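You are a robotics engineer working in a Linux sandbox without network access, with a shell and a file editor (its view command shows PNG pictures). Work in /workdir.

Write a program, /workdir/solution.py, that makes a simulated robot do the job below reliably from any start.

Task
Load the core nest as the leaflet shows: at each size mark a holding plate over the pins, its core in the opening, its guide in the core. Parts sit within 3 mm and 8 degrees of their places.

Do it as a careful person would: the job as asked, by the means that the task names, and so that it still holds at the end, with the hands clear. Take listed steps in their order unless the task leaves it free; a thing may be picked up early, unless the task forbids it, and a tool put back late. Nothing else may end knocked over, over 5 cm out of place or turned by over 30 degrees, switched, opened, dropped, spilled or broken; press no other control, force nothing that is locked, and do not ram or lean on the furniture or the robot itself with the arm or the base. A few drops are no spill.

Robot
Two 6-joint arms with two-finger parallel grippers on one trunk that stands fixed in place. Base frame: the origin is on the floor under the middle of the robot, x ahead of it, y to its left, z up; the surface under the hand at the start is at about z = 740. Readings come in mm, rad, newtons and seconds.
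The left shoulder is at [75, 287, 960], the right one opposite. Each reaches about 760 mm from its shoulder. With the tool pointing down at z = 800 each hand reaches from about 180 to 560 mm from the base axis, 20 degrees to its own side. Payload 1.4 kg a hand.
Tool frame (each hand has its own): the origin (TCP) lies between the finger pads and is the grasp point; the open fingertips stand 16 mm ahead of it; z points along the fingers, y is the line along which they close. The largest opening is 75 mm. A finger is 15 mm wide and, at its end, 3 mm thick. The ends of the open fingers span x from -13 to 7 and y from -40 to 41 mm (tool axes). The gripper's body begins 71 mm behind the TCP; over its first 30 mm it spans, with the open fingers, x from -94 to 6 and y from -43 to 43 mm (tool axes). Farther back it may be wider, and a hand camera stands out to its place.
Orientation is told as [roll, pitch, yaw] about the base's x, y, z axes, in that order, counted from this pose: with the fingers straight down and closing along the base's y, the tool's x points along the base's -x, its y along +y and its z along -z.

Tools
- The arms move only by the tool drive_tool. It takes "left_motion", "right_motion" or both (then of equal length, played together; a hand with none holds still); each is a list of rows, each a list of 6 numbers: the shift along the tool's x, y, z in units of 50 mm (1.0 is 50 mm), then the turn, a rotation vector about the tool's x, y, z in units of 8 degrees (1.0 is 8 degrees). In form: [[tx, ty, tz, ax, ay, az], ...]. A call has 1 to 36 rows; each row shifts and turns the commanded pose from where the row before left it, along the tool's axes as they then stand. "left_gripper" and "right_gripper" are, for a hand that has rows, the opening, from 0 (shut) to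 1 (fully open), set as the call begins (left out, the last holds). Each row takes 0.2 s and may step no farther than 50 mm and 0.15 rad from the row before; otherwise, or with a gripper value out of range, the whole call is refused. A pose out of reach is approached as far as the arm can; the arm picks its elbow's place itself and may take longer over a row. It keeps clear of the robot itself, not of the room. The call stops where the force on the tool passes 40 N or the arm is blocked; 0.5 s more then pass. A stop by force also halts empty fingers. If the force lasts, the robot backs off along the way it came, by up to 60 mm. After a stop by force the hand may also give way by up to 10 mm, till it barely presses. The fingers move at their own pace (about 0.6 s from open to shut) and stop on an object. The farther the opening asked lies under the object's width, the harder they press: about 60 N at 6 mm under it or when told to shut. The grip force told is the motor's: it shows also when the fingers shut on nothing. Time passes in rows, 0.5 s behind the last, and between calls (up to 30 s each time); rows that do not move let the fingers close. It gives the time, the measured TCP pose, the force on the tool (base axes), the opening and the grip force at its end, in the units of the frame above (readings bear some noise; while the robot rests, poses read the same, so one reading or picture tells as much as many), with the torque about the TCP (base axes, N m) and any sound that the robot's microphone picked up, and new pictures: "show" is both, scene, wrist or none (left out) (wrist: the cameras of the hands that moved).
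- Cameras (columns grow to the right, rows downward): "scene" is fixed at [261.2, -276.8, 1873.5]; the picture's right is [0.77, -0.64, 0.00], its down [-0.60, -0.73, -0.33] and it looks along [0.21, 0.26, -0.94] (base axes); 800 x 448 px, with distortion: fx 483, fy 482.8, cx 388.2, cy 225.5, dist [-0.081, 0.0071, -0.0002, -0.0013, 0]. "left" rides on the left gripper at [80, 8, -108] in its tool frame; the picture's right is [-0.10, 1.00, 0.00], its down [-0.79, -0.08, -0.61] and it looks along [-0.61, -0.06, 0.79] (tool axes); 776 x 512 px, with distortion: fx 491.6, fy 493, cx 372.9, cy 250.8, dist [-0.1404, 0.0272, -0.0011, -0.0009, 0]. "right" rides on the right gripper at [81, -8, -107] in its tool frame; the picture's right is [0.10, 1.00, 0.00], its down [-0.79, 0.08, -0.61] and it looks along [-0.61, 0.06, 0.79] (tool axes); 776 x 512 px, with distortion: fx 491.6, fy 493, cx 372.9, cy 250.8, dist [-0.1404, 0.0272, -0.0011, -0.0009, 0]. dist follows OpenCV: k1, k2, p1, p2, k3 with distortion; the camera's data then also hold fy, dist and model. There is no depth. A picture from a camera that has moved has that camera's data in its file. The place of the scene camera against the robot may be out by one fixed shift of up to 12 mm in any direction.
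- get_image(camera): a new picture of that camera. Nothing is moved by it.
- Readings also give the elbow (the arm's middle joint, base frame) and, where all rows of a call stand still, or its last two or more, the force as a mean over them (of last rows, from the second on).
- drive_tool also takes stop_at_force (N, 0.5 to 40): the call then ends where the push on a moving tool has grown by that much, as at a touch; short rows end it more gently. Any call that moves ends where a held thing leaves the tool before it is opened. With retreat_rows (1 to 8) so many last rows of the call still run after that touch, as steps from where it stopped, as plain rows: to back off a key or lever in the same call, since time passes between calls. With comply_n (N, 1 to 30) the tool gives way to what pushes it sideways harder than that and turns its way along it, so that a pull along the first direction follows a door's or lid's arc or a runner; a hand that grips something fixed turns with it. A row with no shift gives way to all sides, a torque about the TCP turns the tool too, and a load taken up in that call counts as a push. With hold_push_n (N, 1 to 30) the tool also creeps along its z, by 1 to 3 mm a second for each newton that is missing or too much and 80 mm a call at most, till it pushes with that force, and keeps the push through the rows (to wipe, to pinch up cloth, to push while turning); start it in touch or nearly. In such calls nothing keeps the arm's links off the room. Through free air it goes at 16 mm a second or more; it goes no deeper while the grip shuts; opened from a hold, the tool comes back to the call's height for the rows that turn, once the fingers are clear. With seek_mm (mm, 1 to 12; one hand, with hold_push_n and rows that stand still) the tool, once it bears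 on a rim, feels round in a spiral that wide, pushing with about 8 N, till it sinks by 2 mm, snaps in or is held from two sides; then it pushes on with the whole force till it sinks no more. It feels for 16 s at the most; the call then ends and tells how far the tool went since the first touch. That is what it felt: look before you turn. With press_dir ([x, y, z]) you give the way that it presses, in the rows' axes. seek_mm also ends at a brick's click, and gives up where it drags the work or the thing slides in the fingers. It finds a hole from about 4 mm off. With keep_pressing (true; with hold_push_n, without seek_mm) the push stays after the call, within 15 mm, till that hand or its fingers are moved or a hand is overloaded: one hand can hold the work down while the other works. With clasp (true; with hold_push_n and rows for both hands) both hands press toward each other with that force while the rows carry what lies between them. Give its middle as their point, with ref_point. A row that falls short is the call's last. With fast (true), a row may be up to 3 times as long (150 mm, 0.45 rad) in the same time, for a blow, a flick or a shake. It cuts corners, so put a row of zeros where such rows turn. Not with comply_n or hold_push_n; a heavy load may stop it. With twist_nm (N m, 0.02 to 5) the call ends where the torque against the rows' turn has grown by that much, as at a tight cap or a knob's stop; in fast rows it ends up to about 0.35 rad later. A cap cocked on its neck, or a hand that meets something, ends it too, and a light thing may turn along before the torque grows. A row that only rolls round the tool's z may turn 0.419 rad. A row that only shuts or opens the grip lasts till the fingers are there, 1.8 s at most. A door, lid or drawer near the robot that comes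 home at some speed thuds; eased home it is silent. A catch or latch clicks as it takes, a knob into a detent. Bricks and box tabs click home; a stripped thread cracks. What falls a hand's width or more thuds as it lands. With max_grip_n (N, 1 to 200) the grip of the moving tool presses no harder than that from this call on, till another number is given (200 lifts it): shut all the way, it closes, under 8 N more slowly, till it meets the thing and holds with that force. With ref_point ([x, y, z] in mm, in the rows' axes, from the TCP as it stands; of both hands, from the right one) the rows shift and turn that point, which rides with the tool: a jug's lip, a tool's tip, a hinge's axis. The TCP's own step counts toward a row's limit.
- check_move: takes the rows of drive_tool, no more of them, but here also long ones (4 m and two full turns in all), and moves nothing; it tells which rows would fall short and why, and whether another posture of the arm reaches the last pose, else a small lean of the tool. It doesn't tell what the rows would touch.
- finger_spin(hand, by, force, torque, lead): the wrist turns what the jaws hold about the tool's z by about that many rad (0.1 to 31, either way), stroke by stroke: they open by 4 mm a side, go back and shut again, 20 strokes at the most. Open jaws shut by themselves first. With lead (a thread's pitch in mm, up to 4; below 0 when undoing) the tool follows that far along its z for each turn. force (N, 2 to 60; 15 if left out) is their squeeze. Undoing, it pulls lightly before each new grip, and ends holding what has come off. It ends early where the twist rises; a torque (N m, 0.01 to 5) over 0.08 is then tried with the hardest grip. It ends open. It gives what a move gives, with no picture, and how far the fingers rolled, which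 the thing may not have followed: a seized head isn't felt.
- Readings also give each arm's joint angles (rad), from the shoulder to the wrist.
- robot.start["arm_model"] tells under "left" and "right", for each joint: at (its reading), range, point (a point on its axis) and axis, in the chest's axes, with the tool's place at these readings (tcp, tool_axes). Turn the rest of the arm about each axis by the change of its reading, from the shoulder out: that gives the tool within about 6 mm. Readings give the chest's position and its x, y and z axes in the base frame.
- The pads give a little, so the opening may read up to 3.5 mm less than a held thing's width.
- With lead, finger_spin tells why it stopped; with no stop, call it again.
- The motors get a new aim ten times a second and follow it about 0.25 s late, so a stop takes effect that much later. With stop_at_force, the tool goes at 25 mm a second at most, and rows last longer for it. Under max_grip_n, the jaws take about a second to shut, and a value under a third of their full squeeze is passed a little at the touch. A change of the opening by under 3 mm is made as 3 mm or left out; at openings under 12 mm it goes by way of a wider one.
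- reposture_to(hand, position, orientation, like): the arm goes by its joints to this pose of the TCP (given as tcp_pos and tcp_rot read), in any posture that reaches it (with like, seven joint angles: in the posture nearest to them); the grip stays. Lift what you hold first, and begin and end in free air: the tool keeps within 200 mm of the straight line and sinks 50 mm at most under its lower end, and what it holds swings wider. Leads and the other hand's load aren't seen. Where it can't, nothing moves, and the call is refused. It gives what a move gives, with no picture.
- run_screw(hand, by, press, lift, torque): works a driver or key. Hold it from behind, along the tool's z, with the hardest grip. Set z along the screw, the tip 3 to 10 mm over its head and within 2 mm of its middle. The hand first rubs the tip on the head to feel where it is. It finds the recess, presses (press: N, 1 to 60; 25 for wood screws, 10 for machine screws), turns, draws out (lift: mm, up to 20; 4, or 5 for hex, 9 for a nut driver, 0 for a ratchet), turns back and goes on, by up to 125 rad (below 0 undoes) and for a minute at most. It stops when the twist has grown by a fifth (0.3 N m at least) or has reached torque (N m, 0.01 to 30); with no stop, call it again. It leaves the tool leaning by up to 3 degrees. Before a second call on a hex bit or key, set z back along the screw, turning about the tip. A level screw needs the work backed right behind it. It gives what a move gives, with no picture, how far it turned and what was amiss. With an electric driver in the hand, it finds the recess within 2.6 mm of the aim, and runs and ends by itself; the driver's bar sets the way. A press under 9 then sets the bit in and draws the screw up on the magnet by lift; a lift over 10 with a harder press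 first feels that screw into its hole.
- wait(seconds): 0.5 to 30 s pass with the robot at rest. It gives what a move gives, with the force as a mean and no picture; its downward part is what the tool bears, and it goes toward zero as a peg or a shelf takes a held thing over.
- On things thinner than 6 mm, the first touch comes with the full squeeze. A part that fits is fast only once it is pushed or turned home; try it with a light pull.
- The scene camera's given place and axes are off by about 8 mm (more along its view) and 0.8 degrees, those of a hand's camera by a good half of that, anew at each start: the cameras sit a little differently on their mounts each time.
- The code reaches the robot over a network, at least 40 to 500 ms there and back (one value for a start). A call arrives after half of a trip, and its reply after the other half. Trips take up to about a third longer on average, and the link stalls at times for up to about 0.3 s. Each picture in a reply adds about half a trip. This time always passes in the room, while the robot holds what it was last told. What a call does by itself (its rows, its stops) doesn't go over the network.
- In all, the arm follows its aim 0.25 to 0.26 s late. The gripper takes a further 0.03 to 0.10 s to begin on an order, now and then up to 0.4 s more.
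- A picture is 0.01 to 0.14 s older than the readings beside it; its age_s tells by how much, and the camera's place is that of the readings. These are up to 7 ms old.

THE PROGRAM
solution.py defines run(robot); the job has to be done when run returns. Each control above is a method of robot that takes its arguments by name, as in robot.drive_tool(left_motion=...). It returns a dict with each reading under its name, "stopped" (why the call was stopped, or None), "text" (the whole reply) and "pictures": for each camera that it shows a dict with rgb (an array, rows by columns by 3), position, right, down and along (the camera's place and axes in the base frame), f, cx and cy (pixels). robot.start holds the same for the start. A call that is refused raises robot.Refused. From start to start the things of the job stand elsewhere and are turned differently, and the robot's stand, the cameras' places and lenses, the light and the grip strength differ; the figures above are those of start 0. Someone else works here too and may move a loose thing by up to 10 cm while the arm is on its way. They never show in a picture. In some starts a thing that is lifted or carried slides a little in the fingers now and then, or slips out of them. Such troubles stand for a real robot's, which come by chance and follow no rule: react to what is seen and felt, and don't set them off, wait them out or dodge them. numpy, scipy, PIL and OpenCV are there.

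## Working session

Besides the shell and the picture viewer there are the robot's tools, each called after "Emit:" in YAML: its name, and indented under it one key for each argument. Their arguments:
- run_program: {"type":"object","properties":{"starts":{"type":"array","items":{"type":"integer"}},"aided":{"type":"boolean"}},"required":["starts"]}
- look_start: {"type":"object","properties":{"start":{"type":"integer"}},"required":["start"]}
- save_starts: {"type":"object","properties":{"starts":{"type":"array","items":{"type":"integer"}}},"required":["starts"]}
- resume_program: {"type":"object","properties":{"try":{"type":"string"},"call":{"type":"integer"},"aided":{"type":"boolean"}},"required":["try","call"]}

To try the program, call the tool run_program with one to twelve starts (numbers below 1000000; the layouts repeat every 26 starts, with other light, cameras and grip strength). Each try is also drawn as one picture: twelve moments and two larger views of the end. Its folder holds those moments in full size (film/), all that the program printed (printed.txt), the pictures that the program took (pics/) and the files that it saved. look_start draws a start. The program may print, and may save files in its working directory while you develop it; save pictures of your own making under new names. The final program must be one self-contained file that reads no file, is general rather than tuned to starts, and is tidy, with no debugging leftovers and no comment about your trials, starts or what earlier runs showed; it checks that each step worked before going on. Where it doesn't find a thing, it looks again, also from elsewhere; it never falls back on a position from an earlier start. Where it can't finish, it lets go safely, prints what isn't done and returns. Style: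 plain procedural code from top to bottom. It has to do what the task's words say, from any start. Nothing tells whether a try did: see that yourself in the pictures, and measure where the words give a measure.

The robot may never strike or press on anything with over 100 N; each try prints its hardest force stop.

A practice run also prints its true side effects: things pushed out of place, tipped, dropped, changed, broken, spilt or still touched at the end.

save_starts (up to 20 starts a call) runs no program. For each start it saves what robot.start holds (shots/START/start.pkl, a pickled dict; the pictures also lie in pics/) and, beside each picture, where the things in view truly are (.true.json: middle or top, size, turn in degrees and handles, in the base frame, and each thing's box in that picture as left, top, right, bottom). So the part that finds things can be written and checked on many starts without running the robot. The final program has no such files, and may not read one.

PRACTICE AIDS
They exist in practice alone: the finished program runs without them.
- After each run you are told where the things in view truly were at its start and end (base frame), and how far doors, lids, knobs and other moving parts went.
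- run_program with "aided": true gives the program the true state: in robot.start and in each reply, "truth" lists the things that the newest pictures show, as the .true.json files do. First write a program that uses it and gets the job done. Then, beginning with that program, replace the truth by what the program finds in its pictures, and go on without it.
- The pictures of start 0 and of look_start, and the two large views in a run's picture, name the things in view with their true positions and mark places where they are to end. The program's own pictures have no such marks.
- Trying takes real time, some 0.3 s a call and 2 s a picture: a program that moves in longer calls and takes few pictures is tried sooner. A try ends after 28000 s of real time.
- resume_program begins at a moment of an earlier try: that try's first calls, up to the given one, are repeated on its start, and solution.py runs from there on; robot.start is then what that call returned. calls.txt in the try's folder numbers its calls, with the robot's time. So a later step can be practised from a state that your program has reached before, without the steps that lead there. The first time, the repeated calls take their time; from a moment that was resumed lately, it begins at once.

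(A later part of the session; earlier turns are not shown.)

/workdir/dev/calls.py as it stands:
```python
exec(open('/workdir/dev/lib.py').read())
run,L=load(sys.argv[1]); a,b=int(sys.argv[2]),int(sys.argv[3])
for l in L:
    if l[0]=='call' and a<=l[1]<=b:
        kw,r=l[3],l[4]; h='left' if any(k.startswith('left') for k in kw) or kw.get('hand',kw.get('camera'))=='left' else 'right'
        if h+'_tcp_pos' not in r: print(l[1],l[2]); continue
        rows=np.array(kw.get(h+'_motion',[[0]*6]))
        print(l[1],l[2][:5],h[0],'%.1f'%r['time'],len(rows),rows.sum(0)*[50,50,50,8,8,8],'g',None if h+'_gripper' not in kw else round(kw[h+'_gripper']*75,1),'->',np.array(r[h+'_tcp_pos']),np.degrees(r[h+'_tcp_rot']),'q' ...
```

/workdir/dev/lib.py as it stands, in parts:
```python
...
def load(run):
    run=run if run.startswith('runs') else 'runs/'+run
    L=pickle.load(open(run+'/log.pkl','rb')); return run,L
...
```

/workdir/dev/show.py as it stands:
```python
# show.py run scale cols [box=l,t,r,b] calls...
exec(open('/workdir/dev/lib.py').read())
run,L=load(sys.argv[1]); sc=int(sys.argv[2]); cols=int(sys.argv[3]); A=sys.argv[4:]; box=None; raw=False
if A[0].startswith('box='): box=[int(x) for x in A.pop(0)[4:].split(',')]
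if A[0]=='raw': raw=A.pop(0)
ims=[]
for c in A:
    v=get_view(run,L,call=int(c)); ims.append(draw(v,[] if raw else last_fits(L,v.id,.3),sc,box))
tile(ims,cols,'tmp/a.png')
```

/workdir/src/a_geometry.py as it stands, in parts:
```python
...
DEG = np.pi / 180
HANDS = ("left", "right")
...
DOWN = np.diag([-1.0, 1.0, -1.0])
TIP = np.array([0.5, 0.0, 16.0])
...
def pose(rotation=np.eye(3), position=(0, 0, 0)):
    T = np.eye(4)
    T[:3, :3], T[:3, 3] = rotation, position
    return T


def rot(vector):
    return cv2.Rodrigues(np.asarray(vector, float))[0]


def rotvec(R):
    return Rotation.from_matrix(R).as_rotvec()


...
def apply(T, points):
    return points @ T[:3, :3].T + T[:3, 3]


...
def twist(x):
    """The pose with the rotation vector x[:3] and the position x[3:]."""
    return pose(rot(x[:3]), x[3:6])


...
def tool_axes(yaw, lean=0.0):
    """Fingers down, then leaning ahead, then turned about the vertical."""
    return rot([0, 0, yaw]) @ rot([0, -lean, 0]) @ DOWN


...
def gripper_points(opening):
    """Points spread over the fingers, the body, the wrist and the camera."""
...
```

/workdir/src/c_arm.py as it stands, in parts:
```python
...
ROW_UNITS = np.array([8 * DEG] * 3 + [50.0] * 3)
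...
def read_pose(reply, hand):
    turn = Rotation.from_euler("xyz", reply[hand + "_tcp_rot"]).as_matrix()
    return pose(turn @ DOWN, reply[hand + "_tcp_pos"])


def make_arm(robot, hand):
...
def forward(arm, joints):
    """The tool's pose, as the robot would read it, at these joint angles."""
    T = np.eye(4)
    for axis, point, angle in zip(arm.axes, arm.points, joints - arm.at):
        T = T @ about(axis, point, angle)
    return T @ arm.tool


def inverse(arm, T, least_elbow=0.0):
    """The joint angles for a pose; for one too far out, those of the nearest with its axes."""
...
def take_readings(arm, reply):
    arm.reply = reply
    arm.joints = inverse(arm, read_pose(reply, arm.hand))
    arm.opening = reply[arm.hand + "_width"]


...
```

View /workdir/start0/pics/000_scene.png

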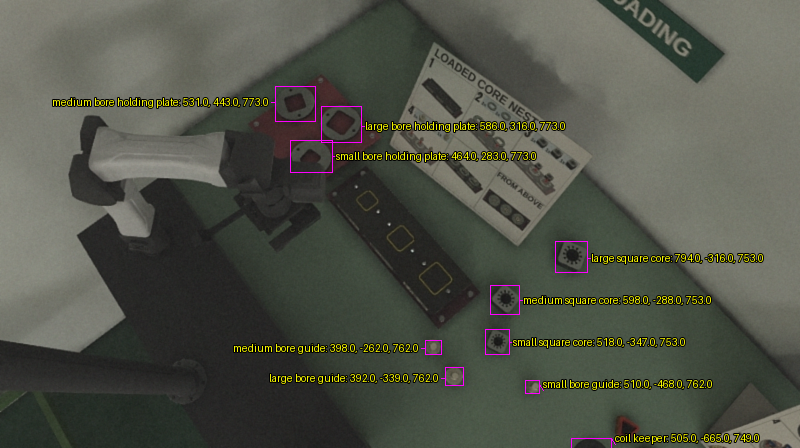

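```bash
cd /workdir; python3 dev/calls.py 011_start7 47 62; python3 dev/calls.py 011_start7 89 97; python3 dev/calls.py 011_start4 115 127; python3 dev/show.py 011_start7 1 2 raw 55 56 58 59
```

```text
47 drive l 139.3 6 [-10.9  -4.  -58.1  -0.2  -2.2   0.2] g None -> [351.3 150.8 801.4] [ -4.7   0.  -30.3] q [0.44, 0.57, 1.83, 0.74, 1.49, -0.09] w 35.9 F [-0.3, 0.4, -2.4] []
48 drive l 142.4 11 [ 106.2  111.9 -162.6   -1.6   -1.1  -30.2] g None -> [294.3 291.6 960.8] [-3.4 -0.3 -0.9] q [-0.0, 0.02, 1.88, 1.24, 1.51, -0.02] w 35.9 F [2.1, -0.4, 0.7] []
49 drive r 150.5 36 [-371.2   50.3  129.8    0.3    0.3 -134.5] g 40.6 -> [342.2  47.6 831.3] [  0.1   0.  136. ] q [0.99, 0.81, 1.28, 1.05, 1.57, -1.39] w 40.0 F [-1.8, -2.7, -0.2] []
50 drive r 152.4 6 [-55.3 -13.4  38.7  -1.1   0.  -15.8] g 40.6 -> [309.5  96.1 796.5] [  0.3   0.  152. ] q [1.1, 0.92, 1.23, 1.0, 1.57, -1.55] w 40.0 F [-1.3, -2.2, 1.6] []
51 drive r 153.8 3 [ 8.6 -0.1 25.1  0.1  0.9  0.1] g None -> [313.7  93.8 771. ] [  0.5   0.6 152.2] q [1.1, 0.96, 1.25, 0.93, 1.58, -1.56] w 40.0 F [0.2, 0.9, 1.4] []
52 drive r 155.2 3 [-0.6  0.  13.6  0.4 -1.   0.1] g None -> [314.8  93.4 757.9] [  0.1   0.3 152. ] q [1.09, 0.98, 1.27, 0.89, 1.58, -1.56] w 40.0 F [-0.4, -0.1, 1.4] []
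53 drive r 156.8 3 [0. 0. 0. 0. 0. 0.] g 0.0 -> [314.7  92.9 757.4] [  0.2   0.1 152. ] q [1.09, 0.98, 1.28, 0.89, 1.57, -1.56] w 25.9 F [0.7, 1.3, 3.0] []
54 drive r 158.4 5 [ -0.1 -10.1 -46.2   2.2   0.   -0. ] g None -> [307.5  82.2 768.6] [  3.2  -0.4 152. ] q [1.09, 0.96, 1.26, 0.97, 1.56, -1.56] w 25.9 F [-0.6, 1.6, -5.8] []
55 drive r 163.5 21 [224.9 -26.3 -32.4  -3.    0.9  61.1] g None -> [433.4 -76.6 818.8] [ 8.4  1.2 92. ] q [0.6, 1.0, 1.0, 1.28, 1.51, -1.01] w 25.9 F [-7.5, -1.4, -4.1] []
56 drive r 166.8 12 [  0.1 -33.1  -9.1   9.2  -0.8   0.1] g None -> [434.5 -77.1 817.6] [ 7.2  1.1 91.7] q [0.6, 0.98, 1.03, 1.24, 1.52, -1.0] w 25.9 F [-9.2, 0.5, -3.7] []
57 drive r 169.2 8 [ -0.4 -32.6   8.3   6.6   0.3   0.4] g None -> [436.1 -77.1 817.4] [ 7.3  1.6 91.6] q [0.6, 1.0, 1.01, 1.26, 1.52, -1.0] w 25.9 F [-19.1, -4.0, -1.0] []
58 drive r 173.5 17 [  3.1 -19.   25.2   6.5   0.3   0.2] g None -> [436.7 -77.5 810.1] [ 5.2  2.8 91.7] q [0.61, 0.98, 1.06, 1.2, 1.56, -0.98] w 25.9 F [-15.9, 5.1, 9.2] []
59 drive r 175.4 3 [0. 0. 0. 0. 0. 0.] g None -> [424.5 -76.6 806.1] [ 7.5  2.3 90.9] q [0.62, 0.98, 1.09, 1.2, 1.53, -0.97] w 25.9 F [-0.2, 0.6, -2.6] ['the right tool went since the first touch: [-5.7, 0.3, -5.2]', 'stopped in row 3 (right hand): it sank and bears again, or is held from two sides; the commanded pose is now the measured one']
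60 drive r 177.0 3 [0. 0. 0. 0. 0. 0.] g 35.6 -> [432.  -75.3 803.6] [ 5.4  2.3 91.1] q [0.62, 0.98, 1.1, 1.16, 1.55, -0.97] w 35.9 F [0.2, 1.6, -0.4] []
61 drive r 178.7 5 [  0.2   4.1 -53.4   0.9  -0.6  -0. ] g None -> [432.2 -74.8 847.8] [ 4.8  2.1 91.4] q [0.62, 0.92, 1.03, 1.28, 1.55, -0.97] w 35.9 F [4.7, 2.8, -1.2] []
62 repos r 179.8 1 [0 0 0 0 0 0] g None -> [431.9 -74.2 847.7] [ 4.8  2.1 91.4] q [0.62, 0.92, 1.02, 1.28, 1.55, -0.97] w 35.9 F [-0.8, -1.1, -0.1] []
89 repos r 246.9 1 [0 0 0 0 0 0] g None -> [ 476.  -197.   854.9] [-2.8  1.  92.1] q [0.35, 0.69, 1.41, 1.01, 1.6, -1.26] w 31.9 F [2.0, 1.0, 0.1] []
90 drive r 255.3 35 [  68.4 -278.8   92.9   19.6   -8.6  125.5] g 56.0 -> [ 577.9 -504.4  813.3] [ -1.4 -23.8 -33.6] q [-0.36, 1.08, 0.87, 0.79, 1.69, 0.21] w 55.9 F [-2.2, 0.6, 0.7] []
91 drive r 256.8 3 [21.  -0.5 26.3  0.5  1.4  0.5] g None -> [ 571.2 -501.5  783.8] [ -1.5 -22.9 -34. ] q [-0.36, 1.09, 0.96, 0.71, 1.69, 0.22] w 55.9 F [1.6, -0.5, 1.0] []
92 drive r 258.0 2 [-8.4  6.9 -5.7 -0.4 -1.1 -0.4] g None -> [ 576.9 -500.5  786.5] [ -1.2 -23.5 -34.3] q [-0.35, 1.1, 0.93, 0.72, 1.69, 0.23] w 55.9 F [-0.3, -0.1, 0.3] []
93 drive r 259.5 3 [11.7 -0.3 17.2  0.   0.4 -1.1] g None -> [ 574.3 -499.5  769.4] [ -1.7 -23.4 -33.4] q [-0.35, 1.11, 0.97, 0.67, 1.69, 0.21] w 55.9 F [-5.1, 1.0, 1.5] []
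94 drive r 260.7 2 [-7.1  3.9 -4.8 -0.9 -0.5  1.1] g None -> [ 579.1 -499.5  774.9] [ -1.  -23.8 -34. ] q [-0.35, 1.12, 0.94, 0.68, 1.69, 0.22] w 55.9 F [-0.9, 0.5, 0.0] []
95 drive r 262.1 3 [0. 0. 0. 0. 0. 0.] g 0.0 -> [ 578.9 -499.9  774.9] [ -1.1 -23.8 -34. ] q [-0.35, 1.12, 0.94, 0.68, 1.69, 0.22] w 41.6 F [-4.9, 1.2, -0.9] []
96 drive r 263.6 4 [-22.5   1.  -38.5  -0.4  -1.7   0.2] g None -> [ 571.6 -496.9  788.6] [ -1.6 -21.7 -33.9] q [-0.35, 1.1, 0.91, 0.77, 1.69, 0.23] w 41.6 F [-0.7, -1.4, -3.4] []
115 repos r 302.3 1 [0 0 0 0 0 0] g None -> [506.6 -13.5 876.7] [  2.1 -21.3   2.6] q [0.58, 0.94, 0.86, 1.0, 1.72, 0.5] w 58.9 F [4.4, 3.7, 1.5] []
116 drive r 310.4 34 [  59.9 -393.5   40.5   -5.9   -3.5  -29.7] g 72.0 -> [ 599.8 -420.7  801.8] [ -2.6 -24.2  34.2] q [-0.25, 1.1, 0.86, 0.85, 1.29, -0.79] w 71.9 F [7.2, -3.1, -0.8] []
117 drive r 315.1 17 [ 207.2  186.7 -164.1    6.4   21.6   34.2] g 0.0 -> [ 294.1 -306.7  927.9] [-0.7 -3.2 -0.7] q [-0.02, -0.01, 2.03, 1.06, 1.58, -0.01] w 0.0 F [2.1, -0.1, 0.0] []
118 drive r 318.3 11 [-172.6  -24.9   12.8    0.2    0.6    1.9] g 0.0 -> [ 464.6 -334.4  926.2] [-1.  -3.3 -2.6] q [-0.07, 0.67, 1.14, 1.28, 1.59, -0.03] w 0.0 F [-5.2, 0.1, -1.4] []
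119 drive r 323.0 13 [ -87.4 -113.5  123.6   -6.4  -22.8  -36.5] g 72.0 -> [ 605.  -421.4  822.8] [ -4.8 -25.5  34.9] q [-0.25, 1.06, 0.87, 0.85, 1.3, -0.79] w 72.2 F [-5.6, 1.2, 0.0] []
120 drive r 324.7 4 [18.3  2.8 31.4 -1.1  0.8  0.4] g None -> [ 604.1 -423.8  786.9] [ -3.7 -25.2  34.8] q [-0.25, 1.12, 0.89, 0.78, 1.29, -0.8] w 72.2 F [-7.2, 2.5, 0.5] []
121 drive r 326.1 3 [-21.8  -9.  -18.7   2.9  -1.8  -0.6] g None -> [ 611.1 -423.9  796.1] [ -5.1 -25.8  35. ] q [-0.25, 1.11, 0.87, 0.79, 1.3, -0.79] w 72.2 F [-0.2, 0.0, -0.3] []
122 drive r 327.6 3 [18.3 16.2 17.9 -3.6  2.3  0.2] g None -> [ 603.6 -419.7  787.5] [ -3.2 -24.8  34.6] q [-0.25, 1.12, 0.88, 0.8, 1.29, -0.79] w 72.2 F [5.7, -1.3, -0.6] []
123 drive r 329.0 3 [ 1.  -5.6 11.3  2.  -0.7  0.1] g None -> [ 608.8 -422.4  775.5] [ -4.7 -25.4  34.8] q [-0.25, 1.14, 0.91, 0.73, 1.3, -0.78] w 72.2 F [-1.8, 0.5, 1.1] []
124 drive r 330.2 3 [-16.8  -5.5 -17.2   0.7  -2.1  -1.4] g None -> [ 611.5 -420.8  784.2] [ -5.  -26.1  35.6] q [-0.24, 1.12, 0.9, 0.75, 1.29, -0.79] w 72.2 F [-1.9, -1.0, -1.1] []
125 drive r 331.7 3 [0. 0. 0. 0. 0. 0.] g 0.0 -> [ 611.9 -420.   787.2] [ -5.  -26.1  35.6] q [-0.24, 1.12, 0.89, 0.76, 1.29, -0.79] w 57.7 F [4.3, -0.9, -0.6] []
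126 drive r 332.8 2 [-12.3  -1.9 -25.2   0.    0.    0. ] g None -> [ 600.1 -417.8  792.7] [ -2.6 -24.1  34.6] q [-0.24, 1.11, 0.87, 0.83, 1.29, -0.79] w 57.7 F [-6.2, 1.0, -4.8] []
```

View /workdir/tmp/a.png

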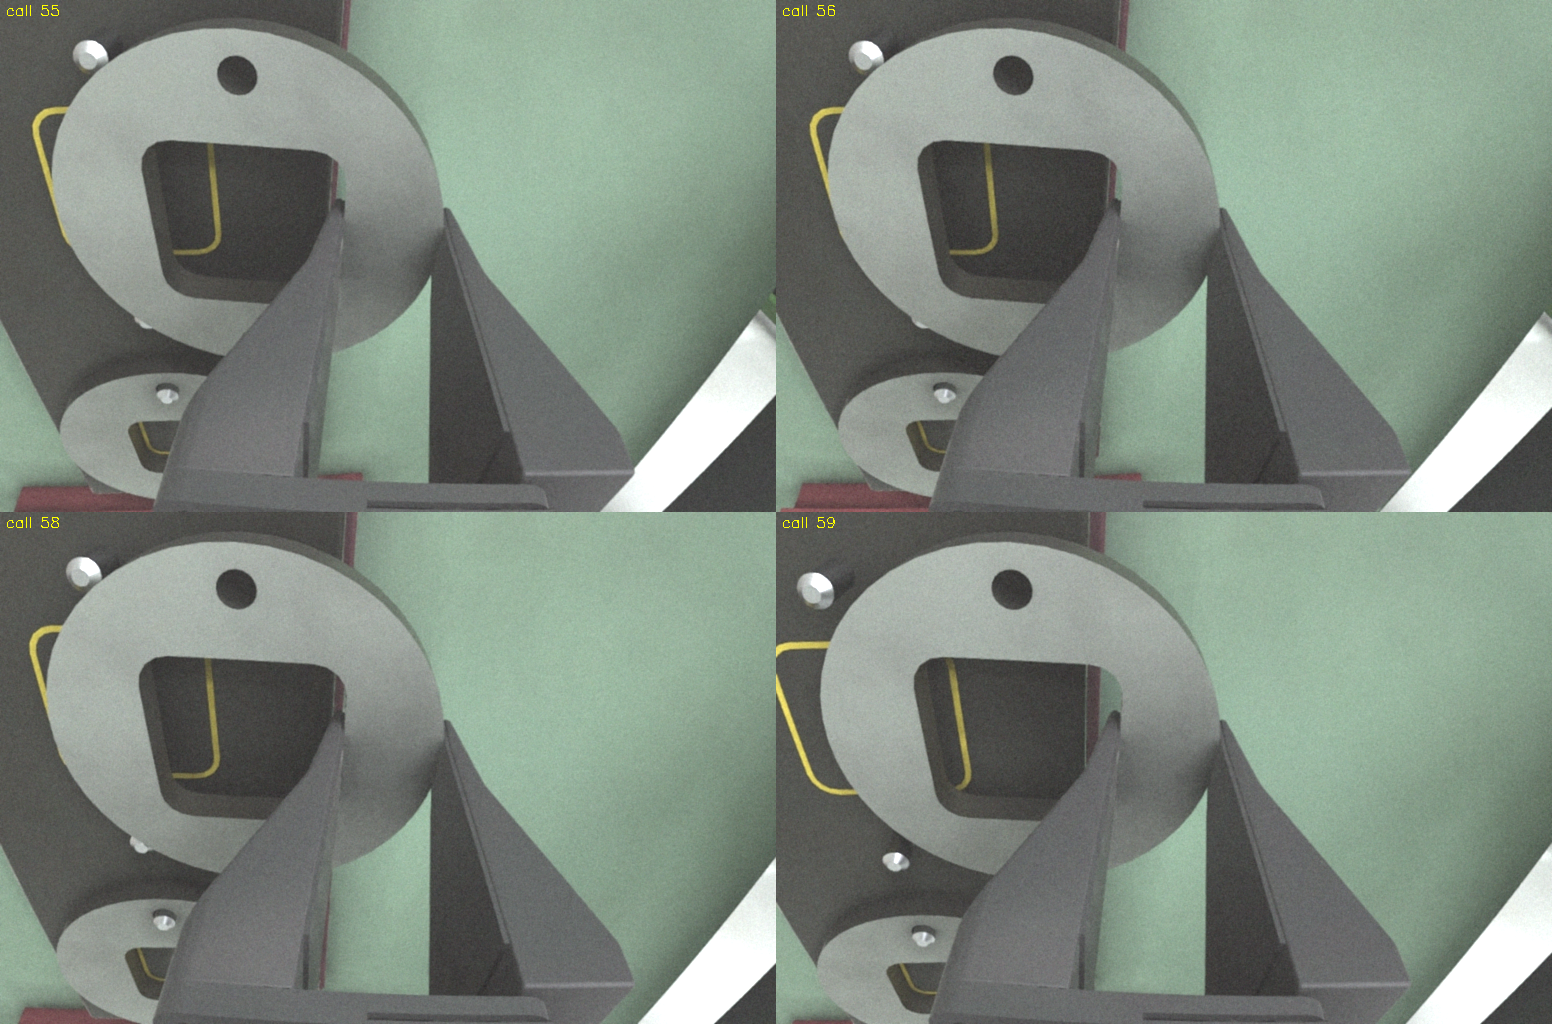

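```bash
cd /workdir; cat > dev/lag.py <<'EOF'
# lag.py run from to : commanded minus measured joints (mrad)
exec(open('/workdir/dev/lib.py').read())
def lags(runname):
    run,L=load(runname); st=int(run.split('start')[1])
    rb=SimpleNamespace(start=pickle.load(open(f'shots/{st}/start.pkl','rb')))
    A={h:make_arm(rb,h) for h in HANDS}; C={h:forward(A[h],A[h].joints) for h in HANDS}; out=[]
    for l in L:
        if l[0]!='call': continue
        kw,r=l[3],l[4]; h='left' if any(k.startswith('left') for k in kw) or kw.get('hand',kw.get('camera'))=='left' else 'right'
        if h+'_tcp_pos' not in r or l[2]=='get_image': continue
        a=A[h]; q0=a.joints; c0=inverse(a,C[h]); prev=C[h]
        if l[2]=='reposture_to': C[h]=pose(Rotation.from_euler('xyz',kw['orientation']).as_matrix()@DOWN,kw['position'])
        for row in kw.get(h+'_motion',[]):
            prev=C[h]; C[h]=C[h]@twist(np.roll(row,3)*ROW_UNITS)
        take_readings(a,r); c=inverse(a,C[h])
        out.append(SimpleNamespace(call=l[1],hand=h,kind=l[2],q=a.joints,c=c,dq=a.joints-q0,dc=c-c0,last=c-inverse(a,prev),w=a.opening,F=r[h+'_wrist_force'],M=r[h+'_torque'],stopped=r['stopped'],arm=a,g=r[h+'_grip_force'],kw=kw))
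        if r['stopped'] or kw.get('hold_push_n'): C[h]=read_pose(r,h)
    return out
if __name__=='__main__':
    np.set_printoptions(precision=0,formatter={'float':lambda x:'%5.0f'%x})
    for o in lags(sys.argv[1]):
        if int(sys.argv[2])<=o.call<=int(sys.argv[3]): print('%3d'%o.call,o.kind[:3],o.hand[0],'dc',o.dc*1e3,'dq',o.dq*1e3,'lag',(o.c-o.q)*1e3,'w %.0f'%o.w,'el %.2f'%o.q[2])
EOF
python3 dev/lag.py 011_start4 1 130
```

```text
  1 rep l dc [    0     0    -0     0     0     0] dq [    0    -2     2    -2     1    -0] lag [   -0     2    -2     2    -1     0] w 75 el 1.41
  2 dri l dc [ -720  -205   499  -298   -11  -721] dq [ -717  -199   494  -293    -9  -717] lag [   -2    -4     3    -3    -3    -4] w 75 el 1.90
  3 rep r dc [    0     0    -0     0     0    -0] dq [    1    -0     0    -1     1     1] lag [   -1     0    -0     1    -1    -1] w 75 el 1.75
  4 dri r dc [  720   -87   156   -75   -19   722] dq [  717   -80   153   -72   -23   719] lag [    2    -8     3    -3     3     2] w 75 el 1.90
  5 dri r dc [  701   615  -746  -103   148   501] dq [  703   597  -735  -106   147   501] lag [    1    11    -8     0     4     2] w 0 el 1.17
  6 dri r dc [ -709  -615   746   115  -148  -512] dq [ -704  -598   731   115  -138  -508] lag [   -5    -6     7     0    -6    -2] w 0 el 1.90
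  7 dri l dc [  598   595  -735   -42    68   298] dq [  591   578  -718   -51    60   290] lag [    5    13   -14     6     5     4] w 0 el 1.18
  8 dri l dc [ -240  -432   820  -681  -352  -790] dq [ -231  -408   801  -670  -337  -782] lag [   -5   -10     5    -5    -9    -5] w 0 el 1.98
  9 dri l dc [  547   282  -348    85   580  1021] dq [  539   261  -335    76   559  1010] lag [    3    10    -7     4    12     6] w 0 el 1.65
 10 dri l dc [ -226   408  -380   -82  -439  -727] dq [ -223   400  -367   -80  -424  -716] lag [   -0    17   -20     2    -4    -5] w 0 el 1.28
 11 dri l dc [   91   254  -542   452   314   636] dq [   87   258  -557   451   301   626] lag [    4    13    -5     2     9     5] w 0 el 0.72
 12 dri l dc [  -53  -326   610  -280   294   514] dq [  -46  -294   594  -272   298   513] lag [   -4   -19    11    -6     5     7] w 0 el 1.32
 13 dri l dc [ -719  -784   584   560  -449  -882] dq [ -718  -794   590   548  -437  -869] lag [   -5    -9     5     6    -7    -7] w 0 el 1.91
 14 dri r dc [  800   551  -545  -363   199   478] dq [  793   535  -529  -363   185   473] lag [    2    10    -9     0     8     4] w 0 el 1.37
 15 dri r dc [ -525  -427   676  -417  -517 -1021] dq [ -515  -406   658  -409  -495 -1006] lag [   -8   -12     9    -8   -14   -11] w 0 el 2.03
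 16 dri r dc [  234   762  -938   465   275   158] dq [  224   737  -919   450   253   146] lag [    2    14   -10     7     8     1] w 0 el 1.11
 17 dri r dc [  512   -68  -150   254   603  1694] dq [  511   -40  -154   263   604  1692] lag [    3   -13    -6    -2     8     2] w 0 el 0.95
 18 dri r dc [ -352  -764  1166  -781  -331  -990] dq [ -342  -765  1156  -779  -314  -979] lag [   -7   -12     4    -4    -9    -8] w 0 el 2.11
 19 dri r dc [ -202   613  -593   139  -362  -728] dq [ -204   584  -571   123  -365  -727] lag [   -5    18   -18    13    -6    -9] w 0 el 1.54
 20 dri r dc [ -489  -675   513   525   156   411] dq [ -486  -651   492   538   145   399] lag [   -8    -7     3    -0     5     3] w 0 el 2.03
 21 dri r dc [  -54   699  -919   230     0   -29] dq [  -54   678  -902   222     2   -20] lag [   -8    15   -15     8     3    -6] w 0 el 1.13
 22 dri r dc [   89  -690   778  -110     0   -16] dq [   84  -667   758   -94     1    -9] lag [   -3    -8     5    -8     1   -14] w 0 el 1.89
 23 dri l dc [  -79   767  -936   179     0    16] dq [  -81   746  -922   180    -7     8] lag [   -3    12    -9     6     0     1] w 0 el 0.99
 24 dri l dc [  266  -220   773  -573    15 -1216] dq [  259  -195   761  -564     8 -1210] lag [    4   -13     4    -3     7    -6] w 44 el 1.75
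 25 dri l dc [    5    94    21   -87     2     2] dq [    3    70    20   -84     2    -2] lag [    6    11     5    -6     7    -1] w 44 el 1.77
 26 dri l dc [    2    23    19   -50    -1    13] dq [    3    29    10   -42    -1     5] lag [    5     5    14   -13     7     7] w 44 el 1.78
 27 dri l dc [    0     0     0     0     0     0] dq [    1     1     1    -1     2     3] lag [    4     5    13   -12     5     4] w 30 el 1.78
 28 dri l dc [   -0   -87   -53   102     0     0] dq [    3   -43   -18    89    -6     2] lag [    1   -40   -22     1    11     2] w 30 el 1.76
 29 dri l dc [  362   355  -672   357    -1   159] dq [  381   333  -677   359    -3   172] lag [  -18   -17   -16    -1    13   -10] w 30 el 1.08
 30 dri l dc [  -34   -64   104  -118   -12   -31] dq [  -48   -37    89  -104   -19   -35] lag [   -4   -44    -1   -15    20    -5] w 30 el 1.17
 31 dri l dc [   28    -3     2    -9    27    18] dq [   18    -6    15   -19    16     9] lag [    6   -41   -14    -5    31     3] w 30 el 1.19
 32 dri l dc [    9    68    16   -50     2     2] dq [   10    30    10   -40     3     5] lag [    6    -3    -8   -15    30     1] w 30 el 1.20
 33 dri l dc [    0     0     0     0     0     0] dq [    3     1   -10    -4    19    -1] lag [    3    -5     1   -11    11     2] w 40 el 1.19
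 34 dri l dc [   -0   -76  -119   156     0    -0] dq [   -1   -62  -107   138    -3     1] lag [    4   -19   -10     8    14     1] w 40 el 1.08
 35 rep l dc [   -4    19    10    -8   -14    -1] dq [    0    -3     4    -6    -0     0] lag [   -0     3    -4     6     0    -0] w 40 el 1.08
 36 dri l dc [ -969  -199   432  -461  -233   401] dq [ -970  -184   425  -449  -231   393] lag [    1   -12     3    -7    -2     7] w 40 el 1.51
 37 dri l dc [   12    81    44   -99    14     3] dq [   10    56    43   -97    10     6] lag [    3    13     4    -8     2     4] w 40 el 1.55
 38 dri l dc [  -10    19    22   -47   -17   -13] dq [   -4    19    20   -49    -4    -5] lag [   -2    12     6    -6   -11    -4] w 40 el 1.57
 39 dri l dc [   10    -0     1    14    -2    14] dq [    4     1     2    -1    -2     3] lag [    4    11     5     9   -11     7] w 40 el 1.57
 40 dri l dc [    0     0     0     0     0     0] dq [    2    -0    -0     7    -5     4] lag [    2    11     5     2    -5     3] w 26 el 1.57
 41 dri l dc [    0   -80   -55    85     0     0] dq [    1   -35   -20    78     3     0] lag [    1   -34   -30     9    -9     3] w 26 el 1.55
 42 dri l dc [ 1004   303  -594   294   409  1199] dq [ 1004   276  -584   306   398  1192] lag [    1    -7   -40    -3     2    10] w 26 el 0.97
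 43 dri l dc [    4   -58    89  -123    14     5] dq [    4   -19    52   -88    19     8] lag [    1   -46    -2   -38    -3     7] w 26 el 1.02
 44 dri l dc [    2    32   -26    -8   -15     0] dq [    1     3     0   -14    -3     0] lag [    2   -17   -29   -32   -15     7] w 26 el 1.02
 45 dri l dc [    2    25    63   -68    -3    -1] dq [    3    17    32   -47    -2     1] lag [    1    -9     3   -53   -15     5] w 26 el 1.05
 46 dri l dc [    0     0     0     0     0     0] dq [   -0    -1     2   -35    -3     0] lag [    1    -8     0   -18   -12     5] w 36 el 1.05
 47 dri l dc [   -0   -65  -135   162    -0    -0] dq [   -2   -55  -116   132    -6    -0] lag [    3   -18   -19    12    -7     5] w 36 el 0.94
 48 rep l dc [   -3    18    19   -12     7    -5] dq [   -1     2    -0     1     2     0] lag [    0    -2     0    -1    -2    -0] w 36 el 0.94
 49 dri l dc [ -647    73   -28   219  -349 -1430] dq [ -645    57   -20   207  -346 -1425] lag [   -1    14    -8    11    -5    -5] w 36 el 0.92
 50 dri l dc [   12    39    69   -95     1    15] dq [    7    42    66   -78     0     7] lag [    4    12    -6    -5    -4     2] w 36 el 0.98
 51 dri l dc [    1   -34   -36    -5    12    -1] dq [    3    -7   -32    -5     5    -2] lag [    1   -16    -9    -5     3     4] w 36 el 0.95
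 52 dri l dc [  -12    34    32    15   -15   -13] dq [   -7     0    26     7    -8    -7] lag [   -4    18    -2     3    -5    -2] w 36 el 0.98
 53 dri l dc [   -1    17    19   -61    15    17] dq [   -3    23     9   -46     5    11] lag [   -2    12     7   -11     5     4] w 36 el 0.99
 54 dri l dc [    0     0     0     0     0     0] dq [   -0     1    -1    -6    -0     5] lag [   -2    11     8    -5     5    -1] w 22 el 0.99
 55 dri l dc [   -0   -61   -73    97    -0    -0] dq [    0    -5   -44    97    -0    -1] lag [   -3   -45   -22    -6     5    -0] w 22 el 0.94
 56 dri l dc [  687  -459  1083  -655   178   967] dq [  685  -502  1067  -659   163   967] lag [   -0    -2    -6    -2    20     0] w 22 el 2.01
 57 dri l dc [  -12    56     6   -92    14   -16] dq [   -9    30     4   -56    14    -7] lag [   -4    23    -4   -39    20    -9] w 22 el 2.01
 58 dri l dc [    0     0     0     0     0     0] dq [    1     2    -5     4    -6     1] lag [   -4    22     1   -42    26    -9] w 32 el 2.01
 59 dri l dc [   -0  -143   -62   167     0     0] dq [   -3  -110   -54   125    16    -7] lag [   -2   -11    -7    -1    11    -2] w 32 el 1.95
 60 dri l dc [ -635  -473   -54   772   -46  -104] dq [ -636  -478   -52   764   -27  -101] lag [   -1    -6    -8     7    -8    -6] w 32 el 1.90
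 61 dri r dc [  956   846  -674  -162     2 -1403] dq [  950   828  -662  -167     3 -1409] lag [    4    11    -6    -4     1    -8] w 37 el 1.22
 62 dri r dc [  113   109   -42   -47     0  -165] dq [  116   103   -49   -51     1  -169] lag [    0    17     1     0     0    -3] w 37 el 1.18
 63 dri r dc [    2    69   -47   -43   -16    13] dq [    2    76   -45   -37    -9     7] lag [    1    10    -1    -6    -7     4] w 37 el 1.13
 64 dri r dc [    1    19    46   -39    15    -0] dq [    2    16    35   -37     5    -0] lag [   -0    13    10    -8     2     4] w 37 el 1.16
 65 dri r dc [   -1     2   -28    -2   -13     0] dq [   -1     7   -17    -3    -5     1] lag [   -0     8    -1    -8    -5     3] w 37 el 1.15
 66 dri r dc [    0     0     0     0     0     0] dq [    0    -1    -1    -2    -2     0] lag [   -1     9    -1    -6    -3     2] w 22 el 1.15
 67 dri r dc [   -0   -76   -28    87    -0     0] dq [   -1   -26    -5    85    -5    -1] lag [    1   -42   -24    -4     2     3] w 22 el 1.14
 68 dri r dc [ -603  -239   261    -6    30   453] dq [ -600  -257   248    -9    10   451] lag [   -2   -24   -10    -1    22     5] w 22 el 1.39
 69 dri r dc [   68   120  -100    49   146    46] dq [   63   102  -100    51   135    48] lag [    2    -6   -10    -2    33     3] w 22 el 1.29
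 70 dri r dc [  -12   -44    41   -23    10     1] dq [   -6   -15    27   -22     6     0] lag [   -4   -35     4    -3    37     3] w 22 el 1.32
 71 dri r dc [   -4    65    26   -56     5     0] dq [   -2    24    28   -50    12     4] lag [   -7     7     1    -9    31    -0] w 22 el 1.35
 72 dri r dc [    0     0     0     0     0     0] dq [    0     2    -2     3    19     1] lag [   -7     5     3   -12    12    -1] w 32 el 1.34
 73 dri r dc [   -0   -92   -96   150     0     0] dq [   -4   -71   -86   135     2    -2] lag [   -3   -17    -6     3    10     1] w 32 el 1.26
 74 rep r dc [    3    17     6    -3   -10    -1] dq [    2     3     1    -1    -0    -0] lag [   -2    -3    -1     1     0     0] w 32 el 1.26
 75 dri r dc [ -959    96   -51   -99  -180   142] dq [ -959    80   -46   -95  -174   133] lag [   -2    13    -6    -3    -5     9] w 56 el 1.21
 76 dri r dc [   -6    40    67   -81     0   -15] dq [   -1    40    63   -84     3    -1] lag [   -7    14    -2     0    -8    -5] w 56 el 1.27
 77 dri r dc [   -6   -33   -27    -3    -3    -5] dq [   -8    -5   -20    -1    -5    -5] lag [   -5   -14   -10    -1    -5    -5] w 56 el 1.25
 78 dri r dc [   10    62    36   -35    13     0] dq [    3    32    23   -35     5    -3] lag [    3    15     3    -2     3    -2] w 56 el 1.28
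 79 dri r dc [   -0    -1   -27    -0   -14    14] dq [    0     8   -24    -1   -10     8] lag [    2     7    -0    -1    -1     4] w 56 el 1.25
 80 dri r dc [    0     0     0     0     0     0] dq [    2     0     1     7     2     2] lag [    0     6    -1    -8    -3     2] w 42 el 1.26
 81 dri r dc [    0   -75   -34    91    -0     0] dq [    0   -39   -25    74    -1     0] lag [   -0   -30   -10     9    -2     2] w 42 el 1.23
 82 dri r dc [ 1033  -327   714  -365    -7   971] dq [ 1033  -362   703  -357   -13   974] lag [   -0     4     1     1     4    -1] w 42 el 1.93
 83 dri r dc [  -12    58    17   -88    20   -17] dq [   -6    34    10   -53    15   -10] lag [   -6    28     7   -34     9    -8] w 42 el 1.94
 84 dri r dc [    0     0     0     0     0     0] dq [   -1    16    -1   -17    -1    -1] lag [   -4    13     8   -17    10    -7] w 51 el 1.94
 85 dri r dc [   -0  -136   -68   166     0    -0] dq [   -3  -112   -51   147     4    -3] lag [   -1   -11    -8     2     6    -4] w 51 el 1.89
 86 dri r dc [ -591  -480   -12   523    -1   -35] dq [ -583  -484   -18   524    12   -31] lag [   -9    -7    -2     1    -7    -7] w 51 el 1.87
 87 dri l dc [  999   996  -974     9    16 -1361] dq [  997   977  -973    12     7 -1359] lag [    2    13    -9     4     1    -7] w 56 el 0.93
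 88 dri l dc [  116   114  -115     1     0  -160] dq [  118   115  -114     2     0  -161] lag [    0    12    -9     3     1    -7] w 56 el 0.81
 89 dri l dc [  -14    36    57   -90   -16   -12] dq [  -11    34    42   -81    -9   -11] lag [   -2    14     6    -6    -5    -7] w 56 el 0.86
 90 dri l dc [    1    21    23   -43    16    -3] dq [   -0    18    30   -48     7    -7] lag [   -1    17    -1    -1     3    -3] w 56 el 0.89
 91 dri l dc [    0     0     0     0     0     0] dq [   -0    -2     7    -7     0    -0] lag [   -1    19    -8     6     3    -3] w 42 el 0.89
 92 dri l dc [   -0   -62   -70    94    -0    -0] dq [   -1   -14   -52    89    -3    -1] lag [   -1   -29   -26    11     6    -2] w 42 el 0.84
 93 dri l dc [ -417  -142   158   -12   -20  1898] dq [ -415  -143   136   -12   -12  1889] lag [   -2   -28    -4    11    -1     7] w 42 el 0.98
 94 dri l dc [ -341  -104   160   -60    -7  1544] dq [ -343   -99   161   -49     2  1548] lag [   -1   -34    -5     0   -11     3] w 42 el 1.14
 95 dri l dc [   12    35    27   -51    -7     4] dq [    6     6    25   -48    -7     2] lag [    5    -4    -3    -2   -11     5] w 42 el 1.16
 96 dri l dc [    3   -36    16   -18    12    -0] dq [    6    -8    20   -19     7     4] lag [    1   -32    -7    -2    -6     1] w 42 el 1.18
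 97 dri l dc [    7    62    13   -40    29     2] dq [    6    21     8   -28    19     6] lag [    1     8    -1   -14     4    -3] w 42 el 1.19
 98 dri l dc [    0     0     0     0     0     0] dq [   -0    -2     4   -17    -1    -1] lag [    2    11    -5     3     5    -2] w 51 el 1.19
 99 dri l dc [   -0   -73  -123   158     0    -0] dq [    0   -46  -111   146     3    -1] lag [    1   -17   -17    15     2    -1] w 51 el 1.08
100 rep l dc [   -1    17    17   -15    -2     1] dq [   -1    -1     1    -1     0    -1] lag [    1     1    -1     1    -0     1] w 51 el 1.08
101 dri l dc [ -363  -863   831    68   -21 -1914] dq [ -362  -854   823    64   -19 -1910] lag [   -1    -8     7     5    -2    -4] w 51 el 1.91
102 dri r dc [   32   958  -801  -390   124   458] dq [   19   940  -800  -385   110   442] lag [    4    11    -3    -4     8     8] w 64 el 1.07
103 dri r dc [    3    42    63   -80     3     3] dq [    3    33    67   -89     3     9] lag [    5    20    -7     5     7     3] w 64 el 1.14
104 dri r dc [    2     8   -42    19    -1   -16] dq [    3    16   -47    22     2    -5] lag [    4    11    -1     2     4    -8] w 64 el 1.09
105 dri r dc [   -1    18    58   -66   -14    -1] dq [   -0    19    49   -55    -4    -8] lag [    3    11     7    -9    -6    -1] w 64 el 1.14
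106 dri r dc [   -1    -1   -31    14    12    18] dq [    0     3   -15     7     5    13] lag [    2     8    -9    -2     1     4] w 64 el 1.13
107 dri r dc [    0     0     0     0     0     0] dq [   -0     4   -10     8     0     3] lag [    2     4     1   -10     1     1] w 50 el 1.12
108 dri r dc [   -0   -71   -38    79     0     0] dq [   -0   -29   -21    74     0    -1] lag [    2   -38   -17    -5     1     2] w 50 el 1.10
109 dri r dc [  551    51  -205   215    14    95] dq [  554    36  -220   217    11    96] lag [   -1   -23    -1    -7     4     1] w 50 el 0.88
110 dri r dc [  -12   -68    77   -93     0   -17] dq [   -9   -53    80   -86     3    -9] lag [   -4   -39    -4   -14     2    -7] w 50 el 0.96
111 dri r dc [   -0    -1    12   -12    -0    14] dq [    0    -2    14   -14    -0     3] lag [   -4   -38    -6   -12     2     4] w 50 el 0.97
112 dri r dc [    0    46    43   -56    -2   -14] dq [   -0    12    34   -43    -2    -1] lag [   -3    -3     3   -25     2    -9] w 50 el 1.00
113 dri r dc [    0     0     0     0     0     0] dq [    0     0     1   -12     1     0] lag [   -3    -3     2   -13     1    -9] w 59 el 1.00
114 dri r dc [    0   -53  -156   171    -0     0] dq [   -2   -42  -146   157    -1    -2] lag [   -2   -15    -8     1     1    -7] w 59 el 0.86
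115 rep r dc [    2    15     8    -1    -1     7] dq [    2    -0     1     1     0     2] lag [   -2     0    -1    -1    -0    -2] w 59 el 0.86
116 dri r dc [ -827   135    10  -145  -435 -1289] dq [ -828   162    -5  -137  -434 -1291] lag [   -1   -26    15    -9    -2     0] w 72 el 0.85
117 dri r dc [  232 -1090  1164   214   300   788] dq [  230 -1111  1178   200   292   783] lag [    2    -5     0     5     7     5] w 0 el 2.03
118 dri r dc [  -63   699  -920   230     0   -30] dq [  -56   677  -898   220     5   -23] lag [   -5    18   -21    16     2    -2] w 0 el 1.13
119 dri r dc [ -170   388  -259  -447  -301  -760] dq [ -171   388  -266  -430  -289  -755] lag [   -5    19   -14    -1   -10    -7] w 72 el 0.87
120 dri r dc [   -4    56    32   -63    -5    -4] dq [   -7    58    27   -67   -11   -11] lag [   -2    16   -10     3    -3     1] w 72 el 0.90
121 dri r dc [   11   -35   -27    -2    17    17] dq [    6    -3   -26     4    11    10] lag [    3   -15   -11    -2     3     8] w 72 el 0.87
122 dri r dc [    2    31    25    18   -15   -14] dq [    2     7    13    14    -8    -3] lag [    4     9     1     2    -4    -4] w 72 el 0.88
123 dri r dc [    2    12    26   -72    15    13] dq [    0    15    23   -65    10     5] lag [    5     5     4    -6     1     3] w 72 el 0.91
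124 dri r dc [    1   -32   -21    18   -17   -15] dq [    1   -12    -8    11   -11    -9] lag [    5   -15    -9     1    -5    -2] w 72 el 0.90
125 dri r dc [    0     0     0     0     0     0] dq [    2    -3    -7     9     1     2] lag [    3   -12    -2    -8    -6    -4] w 58 el 0.89
126 dri r dc [   -0   -32   -50    82    -0    -0] dq [   -1    -9   -16    76     2    -1] lag [    4   -36   -36    -2    -8    -3] w 58 el 0.88
```

```bash
cd /workdir; cat > tmp/fr.py <<'EOF'
__name__='x'
exec(open('/workdir/dev/lag.py').read())
np.set_printoptions(precision=1)
R=[]
for r in ['009_start0','009_start12','010_start4','011_start4','011_start7','008_start2']:
    try: O=lags(r)
    except Exception as e: print(r,e); continue
    for o in O: o.run=r
    R+=O
def lever(arm,q,p):
    z=lambda q: apply(forward(arm,q),p)[2]
    return np.array([(z(q+d)-z(q))*1e4 for d in np.eye(6)*1e-4])
free=[o for o in R if o.kind=='drive_tool' and not o.stopped and o.g<5]
for j in range(6):
    S=[o for o in free if abs(o.dq[j])>.02 and np.sign(o.last[j])==np.sign(o.dq[j]) and abs((o.c-o.q)[j])<.03]
    h=np.array([np.sign(o.dq[j]) for o in S]); lag=np.array([(o.c-o.q)[j] for o in S])*1e3
    lv=np.array([lever(o.arm,o.q,np.array([-44,0,-130.]))[j] for o in S])/1000
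    sp=np.array([o.last[j] for o in S])*1e3
    X=np.c_[h,h*np.abs(lv),np.ones(len(h)),lv,sp]
    b=np.linalg.lstsq(X,lag,rcond=None)[0]
    print(j,len(S),np.round(b,2).tolist(),'res %.1f'%np.std(lag-X@b),'lever %.2f..%.2f'%(lv.min(),lv.max()))
    for r in sorted(set(o.run for o in S)):
        for hand in HANDS:
            m=np.array([o.run==r and o.hand==hand for o in S])
            if (m&(h>0)).sum()>1 and (m&(h<0)).sum()>1: print('    ',r,hand,'+ %.1f±%.1f  - %.1f±%.1f'%(lag[m&(h>0)].mean(),lag[m&(h>0)].std(),lag[m&(h<0)].mean(),lag[m&(h<0)].std()))
EOF
python3 tmp/fr.py
```

```text
008_start2 [Errno 2] No such file or directory: 'runs/008_start2/log.pkl'
0 10 [-3.27, 1114353862085.19, 1.12, -1113706278123.54, 0.22] res 4.7 lever -0.00..0.00
1 44 [8.66, 5.82, 5.54, 18.46, 0.19] res 7.1 lever -0.52..-0.34
     010_start4 left + 12.1±2.5  - -20.3±7.8
     011_start4 left + 11.5±2.6  - -16.0±2.9
     011_start4 right + 10.6±13.3  - -14.5±2.2
     011_start7 left + 12.0±1.9  - -20.4±4.7
     011_start7 right + 12.3±3.0  - -6.6±4.4
2 48 [10.31, -36.39, 26.75, 113.91, 0.27] res 5.5 lever -0.29..-0.21
     011_start4 left + 1.8±4.3  - -11.8±4.6
     011_start4 right + 0.7±7.0  - -6.3±4.5
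     011_start7 left + 4.5±3.5  - 1.6±3.9
     011_start7 right + 7.2±8.5  - -8.9±1.9
3 53 [-1.43, -10.85, -3.33, -84.1, 0.19] res 5.7 lever -0.04..0.00
     011_start4 left + 8.7±6.0  - -7.0±3.4
     011_start4 right + 2.1±0.7  - -3.1±4.7
     011_start7 left + -5.0±8.2  - -9.6±7.7
4 1 [0.42, 0.0, 0.42, 0.0, 1.45] res 0.0 lever 0.01..0.01
5 7 [5.09, -3325030.53, -2.63, 4823715.77, -0.0] res 1.0 lever -0.00..0.00
```

```bash
cd /workdir; cat > tmp/reach.py <<'EOF'
exec(open('/workdir/dev/lib.py').read())
rb=SimpleNamespace(start=pickle.load(open('shots/0/start.pkl','rb'))); a=make_arm(rb,'right')
print(a.points, a.limits, a.at)
LEAST_ELBOW=0
for roll in (0,90,-90):
  for lean in (0,20,30,40,50,55,60,65,70,80):
    out=[]
    for r in range(400,800,2):
        T=pose(tool_axes(0,lean*DEG)@rot([0,0,roll*DEG]),(0,0,0)); T[:3,3]=np.array([a.points[0,0]+r,a.points[0,1],758])-T[:3,:3]@TIP
        q=inverse(a,T); e=np.linalg.norm(forward(a,q)[:3,3]-T[:3,3])
        if e<.5: out.append((r,q[2]))
    out=np.array(out)
    print(roll,lean,[int(out[out[:,1]>=el][-1,0]) for el in (1.0,.8,.6,.45,0.3)], 'min el %.2f'%out[-1,1], 'lowest %.0f'%(apply(T,gripper_points(0))[gripper_points(0)[:,2]<-50][:,2].min()-740))
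EOF
python3 tmp/reach.py; python3 dev/show.py 011_start4 1 2 116 119 124 126
```

```text
[[  59.9 -300.   918.9]
 [  74.9 -313.3  959.8]
 [  88.8 -325.7 1223.1]
 [ 273.9 -490.6 1269.6]
 [ 274.7 -491.3 1195.6]
 [ 274.8 -491.9 1160.4]] [[-2.6  3. ]
 [-1.5  2.1]
 [ 0.   3.1]
 [-1.5  1.5]
 [ 0.   3.1]
 [-2.1  2.1]] [-0.7  0.1  1.6  1.5  1.6 -0.7]
0 0 [450, 468, 480, 484, 488] min el 0.35 lowest 87
0 20 [542, 558, 570, 576, 578] min el 0.38 lowest 81
0 30 [586, 602, 614, 620, 622] min el 0.27 lowest 68
0 40 [628, 646, 658, 662, 666] min el 0.31 lowest 44
0 50 [666, 682, 694, 700, 702] min el 0.24 lowest 18
0 55 [682, 700, 710, 716, 720] min el 0.31 lowest 6
0 60 [696, 714, 726, 730, 734] min el 0.35 lowest -7
0 65 [708, 726, 738, 744, 746] min el 0.36 lowest -19
0 70 [718, 736, 748, 752, 756] min el 0.35 lowest -32
0 80 [730, 746, 758, 764, 768] min el 0.30 lowest -55
90 0 [494, 510, 522, 528, 530] min el 0.39 lowest 87
90 20 [582, 600, 612, 616, 620] min el 0.33 lowest 74
90 30 [624, 640, 652, 658, 660] min el 0.28 lowest 61
90 40 [662, 678, 690, 696, 698] min el 0.37 lowest 47
90 50 [692, 708, 720, 726, 728] min el 0.39 lowest 32
90 55 [704, 720, 732, 738, 740] min el 0.24 lowest 25
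90 60 [712, 730, 742, 748, 750] min el 0.37 lowest 17
90 65 [720, 736, 748, 754, 758] min el 0.30 lowest 9
90 70 [724, 740, 754, 758, 762] min el 0.34 lowest 2
90 80 [722, 740, 752, 758, 762] min el 0.32 lowest -13
-90 0 [494, 510, 522, 528, 530] min el 0.39 lowest 87
-90 20 [582, 600, 612, 616, 620] min el 0.33 lowest 74
-90 30 [624, 642, 652, 658, 660] min el 0.29 lowest 61
-90 40 [662, 678, 690, 696, 698] min el 0.37 lowest 47
-90 50 [692, 708, 720, 726, 728] min el 0.39 lowest 32
-90 55 [704, 720, 732, 738, 740] min el 0.24 lowest 25
-90 60 [712, 730, 742, 748, 750] min el 0.38 lowest 17
-90 65 [720, 736, 748, 754, 758] min el 0.31 lowest 9
-90 70 [724, 740, 754, 758, 762] min el 0.34 lowest 2
-90 80 [722, 740, 752, 758, 762] min el 0.32 lowest -13Traceback (most recent call last):
  File "/workdir/dev/show.py", line 8, in <module>
    v=get_view(run,L,call=int(c)); ims.append(draw(v,[] if raw else last_fits(L,v.id,.3),sc,box))
  File "<string>", line 10, in get_view
UnboundLocalError: cannot access local variable 'rec' where it is not associated with a value
```

```bash
cd /workdir; cat > tmp/kp.py <<'EOF'
__name__='x'
exec(open('/workdir/dev/lag.py').read())
np.set_printoptions(precision=2)
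def jac(arm,q):
    T=forward(arm,q); J=[]
    for d in np.eye(6)*1e-4:
        U=forward(arm,q+d); J.append(np.r_[(U[:3,3]-T[:3,3])/1000,rotvec(U[:3,:3]@T[:3,:3].T)]*1e4)
    return np.array(J)
for r in ['009_start0','009_start12','010_start4','011_start4','011_start7']:
    O=[o for o in lags(r) if not o.stopped and not o.kw.get('hold_push_n')]
    for hand in HANDS:
        S=[o for o in O if o.hand==hand]
        if len(S)<8: continue
        tau=np.array([jac(o.arm,o.q)@np.r_[o.F,o.M] for o in S]); lag=np.array([o.c-o.q for o in S])
        out=[]
        for j in range(6):
            b=np.polyfit(lag[:,j],-tau[:,j],1); out.append('%.0f (%.2f, res %.1f)'%(b[0],b[1],1e3*np.std(-tau[:,j]-np.polyval(b,lag[:,j]))/abs(b[0])))
        print(r,hand,len(S),*out)
EOF
python3 tmp/kp.py; python3 dev/show.py 011_start4 1 2 116 119 121 126; python3 - <<'EOF'
exec(open('/workdir/dev/lib.py').read())
run,L=load('011_start4')
print([l[4]['text'] for l in L if l[0]=='call' and l[1]==116][0])
EOF
```

```text
009_start0 left 18 30 (0.00, res 5.4) -14 (-0.11, res 15.3) 61 (-0.18, res 9.7) -57 (-0.06, res 9.8) -5 (0.01, res 16.8) 4 (0.00, res 14.1)
009_start0 right 18 -3 (-0.00, res 73.7) -23 (-0.08, res 14.0) 44 (-0.07, res 17.4) -16 (-0.11, res 45.9) 3 (0.01, res 20.9) 4 (0.03, res 21.8)
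009_start12 left 21 28 (0.01, res 7.6) -27 (-0.11, res 12.0) 107 (-0.30, res 6.1) -58 (-0.13, res 12.4) -5 (-0.02, res 18.2) 5 (0.01, res 11.2)
009_start12 right 20 37 (-0.03, res 8.2) -33 (-0.16, res 8.9) 68 (-0.15, res 10.6) -27 (-0.26, res 31.3) 4 (0.02, res 36.2) 8 (0.01, res 8.9)
010_start4 left 35 34 (0.14, res 13.3) 24 (-0.25, res 51.4) -4 (-0.14, res 380.5) 7 (0.03, res 161.5) 3 (-0.03, res 53.6) 5 (0.01, res 31.3)
010_start4 right 13 4 (-0.02, res 56.4) -10 (-0.07, res 46.7) 111 (0.08, res 6.0) -59 (-0.09, res 12.2) 7 (0.01, res 16.3) 1 (-0.01, res 86.0)
011_start4 left 62 49 (0.03, res 6.1) 44 (-0.22, res 20.1) 78 (0.08, res 9.6) 4 (-0.10, res 208.5) 9 (-0.01, res 14.8) 7 (0.00, res 13.4)
011_start4 right 64 33 (0.05, res 9.1) 26 (-0.23, res 28.8) 77 (0.04, res 10.4) -17 (-0.16, res 48.1) 8 (0.01, res 16.0) 4 (-0.01, res 27.2)
011_start7 left 49 36 (-0.05, res 8.4) 34 (0.11, res 29.1) 12 (-0.07, res 91.7) -0 (0.05, res 5392.8) 4 (0.03, res 33.7) -2 (-0.01, res 44.5)
011_start7 right 46 81 (0.05, res 3.3) 45 (-0.31, res 19.8) 53 (0.01, res 17.2) 9 (-0.17, res 70.8) 8 (0.01, res 15.8) 9 (0.01, res 10.4)
time: 310.4
left_tcp_pos: [285.2, 300.8, 959.5]
left_tcp_rot: [0.014, 0.004, 0.073]
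left_wrist_force: [1.1, -1.3, 0.6]
left_torque: [0.0, 0.0, 0.04]
left_width: 50.8
left_grip_force: 0.1
left_joint angles: [-0.007, -0.003, 0.0, 1.911, 1.237, 1.585, 0.066]
left_elbow: [78.9, 300.0, 1224.1]
right_tcp_pos: [599.8, -420.7, 801.8]
right_tcp_rot: [-0.045, -0.422, 0.597]
right_wrist_force: [7.2, -3.1, -0.8]
right_torque: [-0.06, 0.01, 0.02]
right_width: 71.9
right_grip_force: 0.1
right_joint angles: [-0.25, 1.103, 0.0, 0.859, 0.855, 1.292, -0.789]
right_elbow: [308.0, -362.9, 1079.1]
right joints allow a turn about the tool's z of: [2.967, -1.222]
chest position: [-0.0, 0.1, 960.1]
chest axes: [[1.0, 0.0, 0.0], [0.0, 1.0, 0.0], [0.0, 0.0, 1.0]]
```

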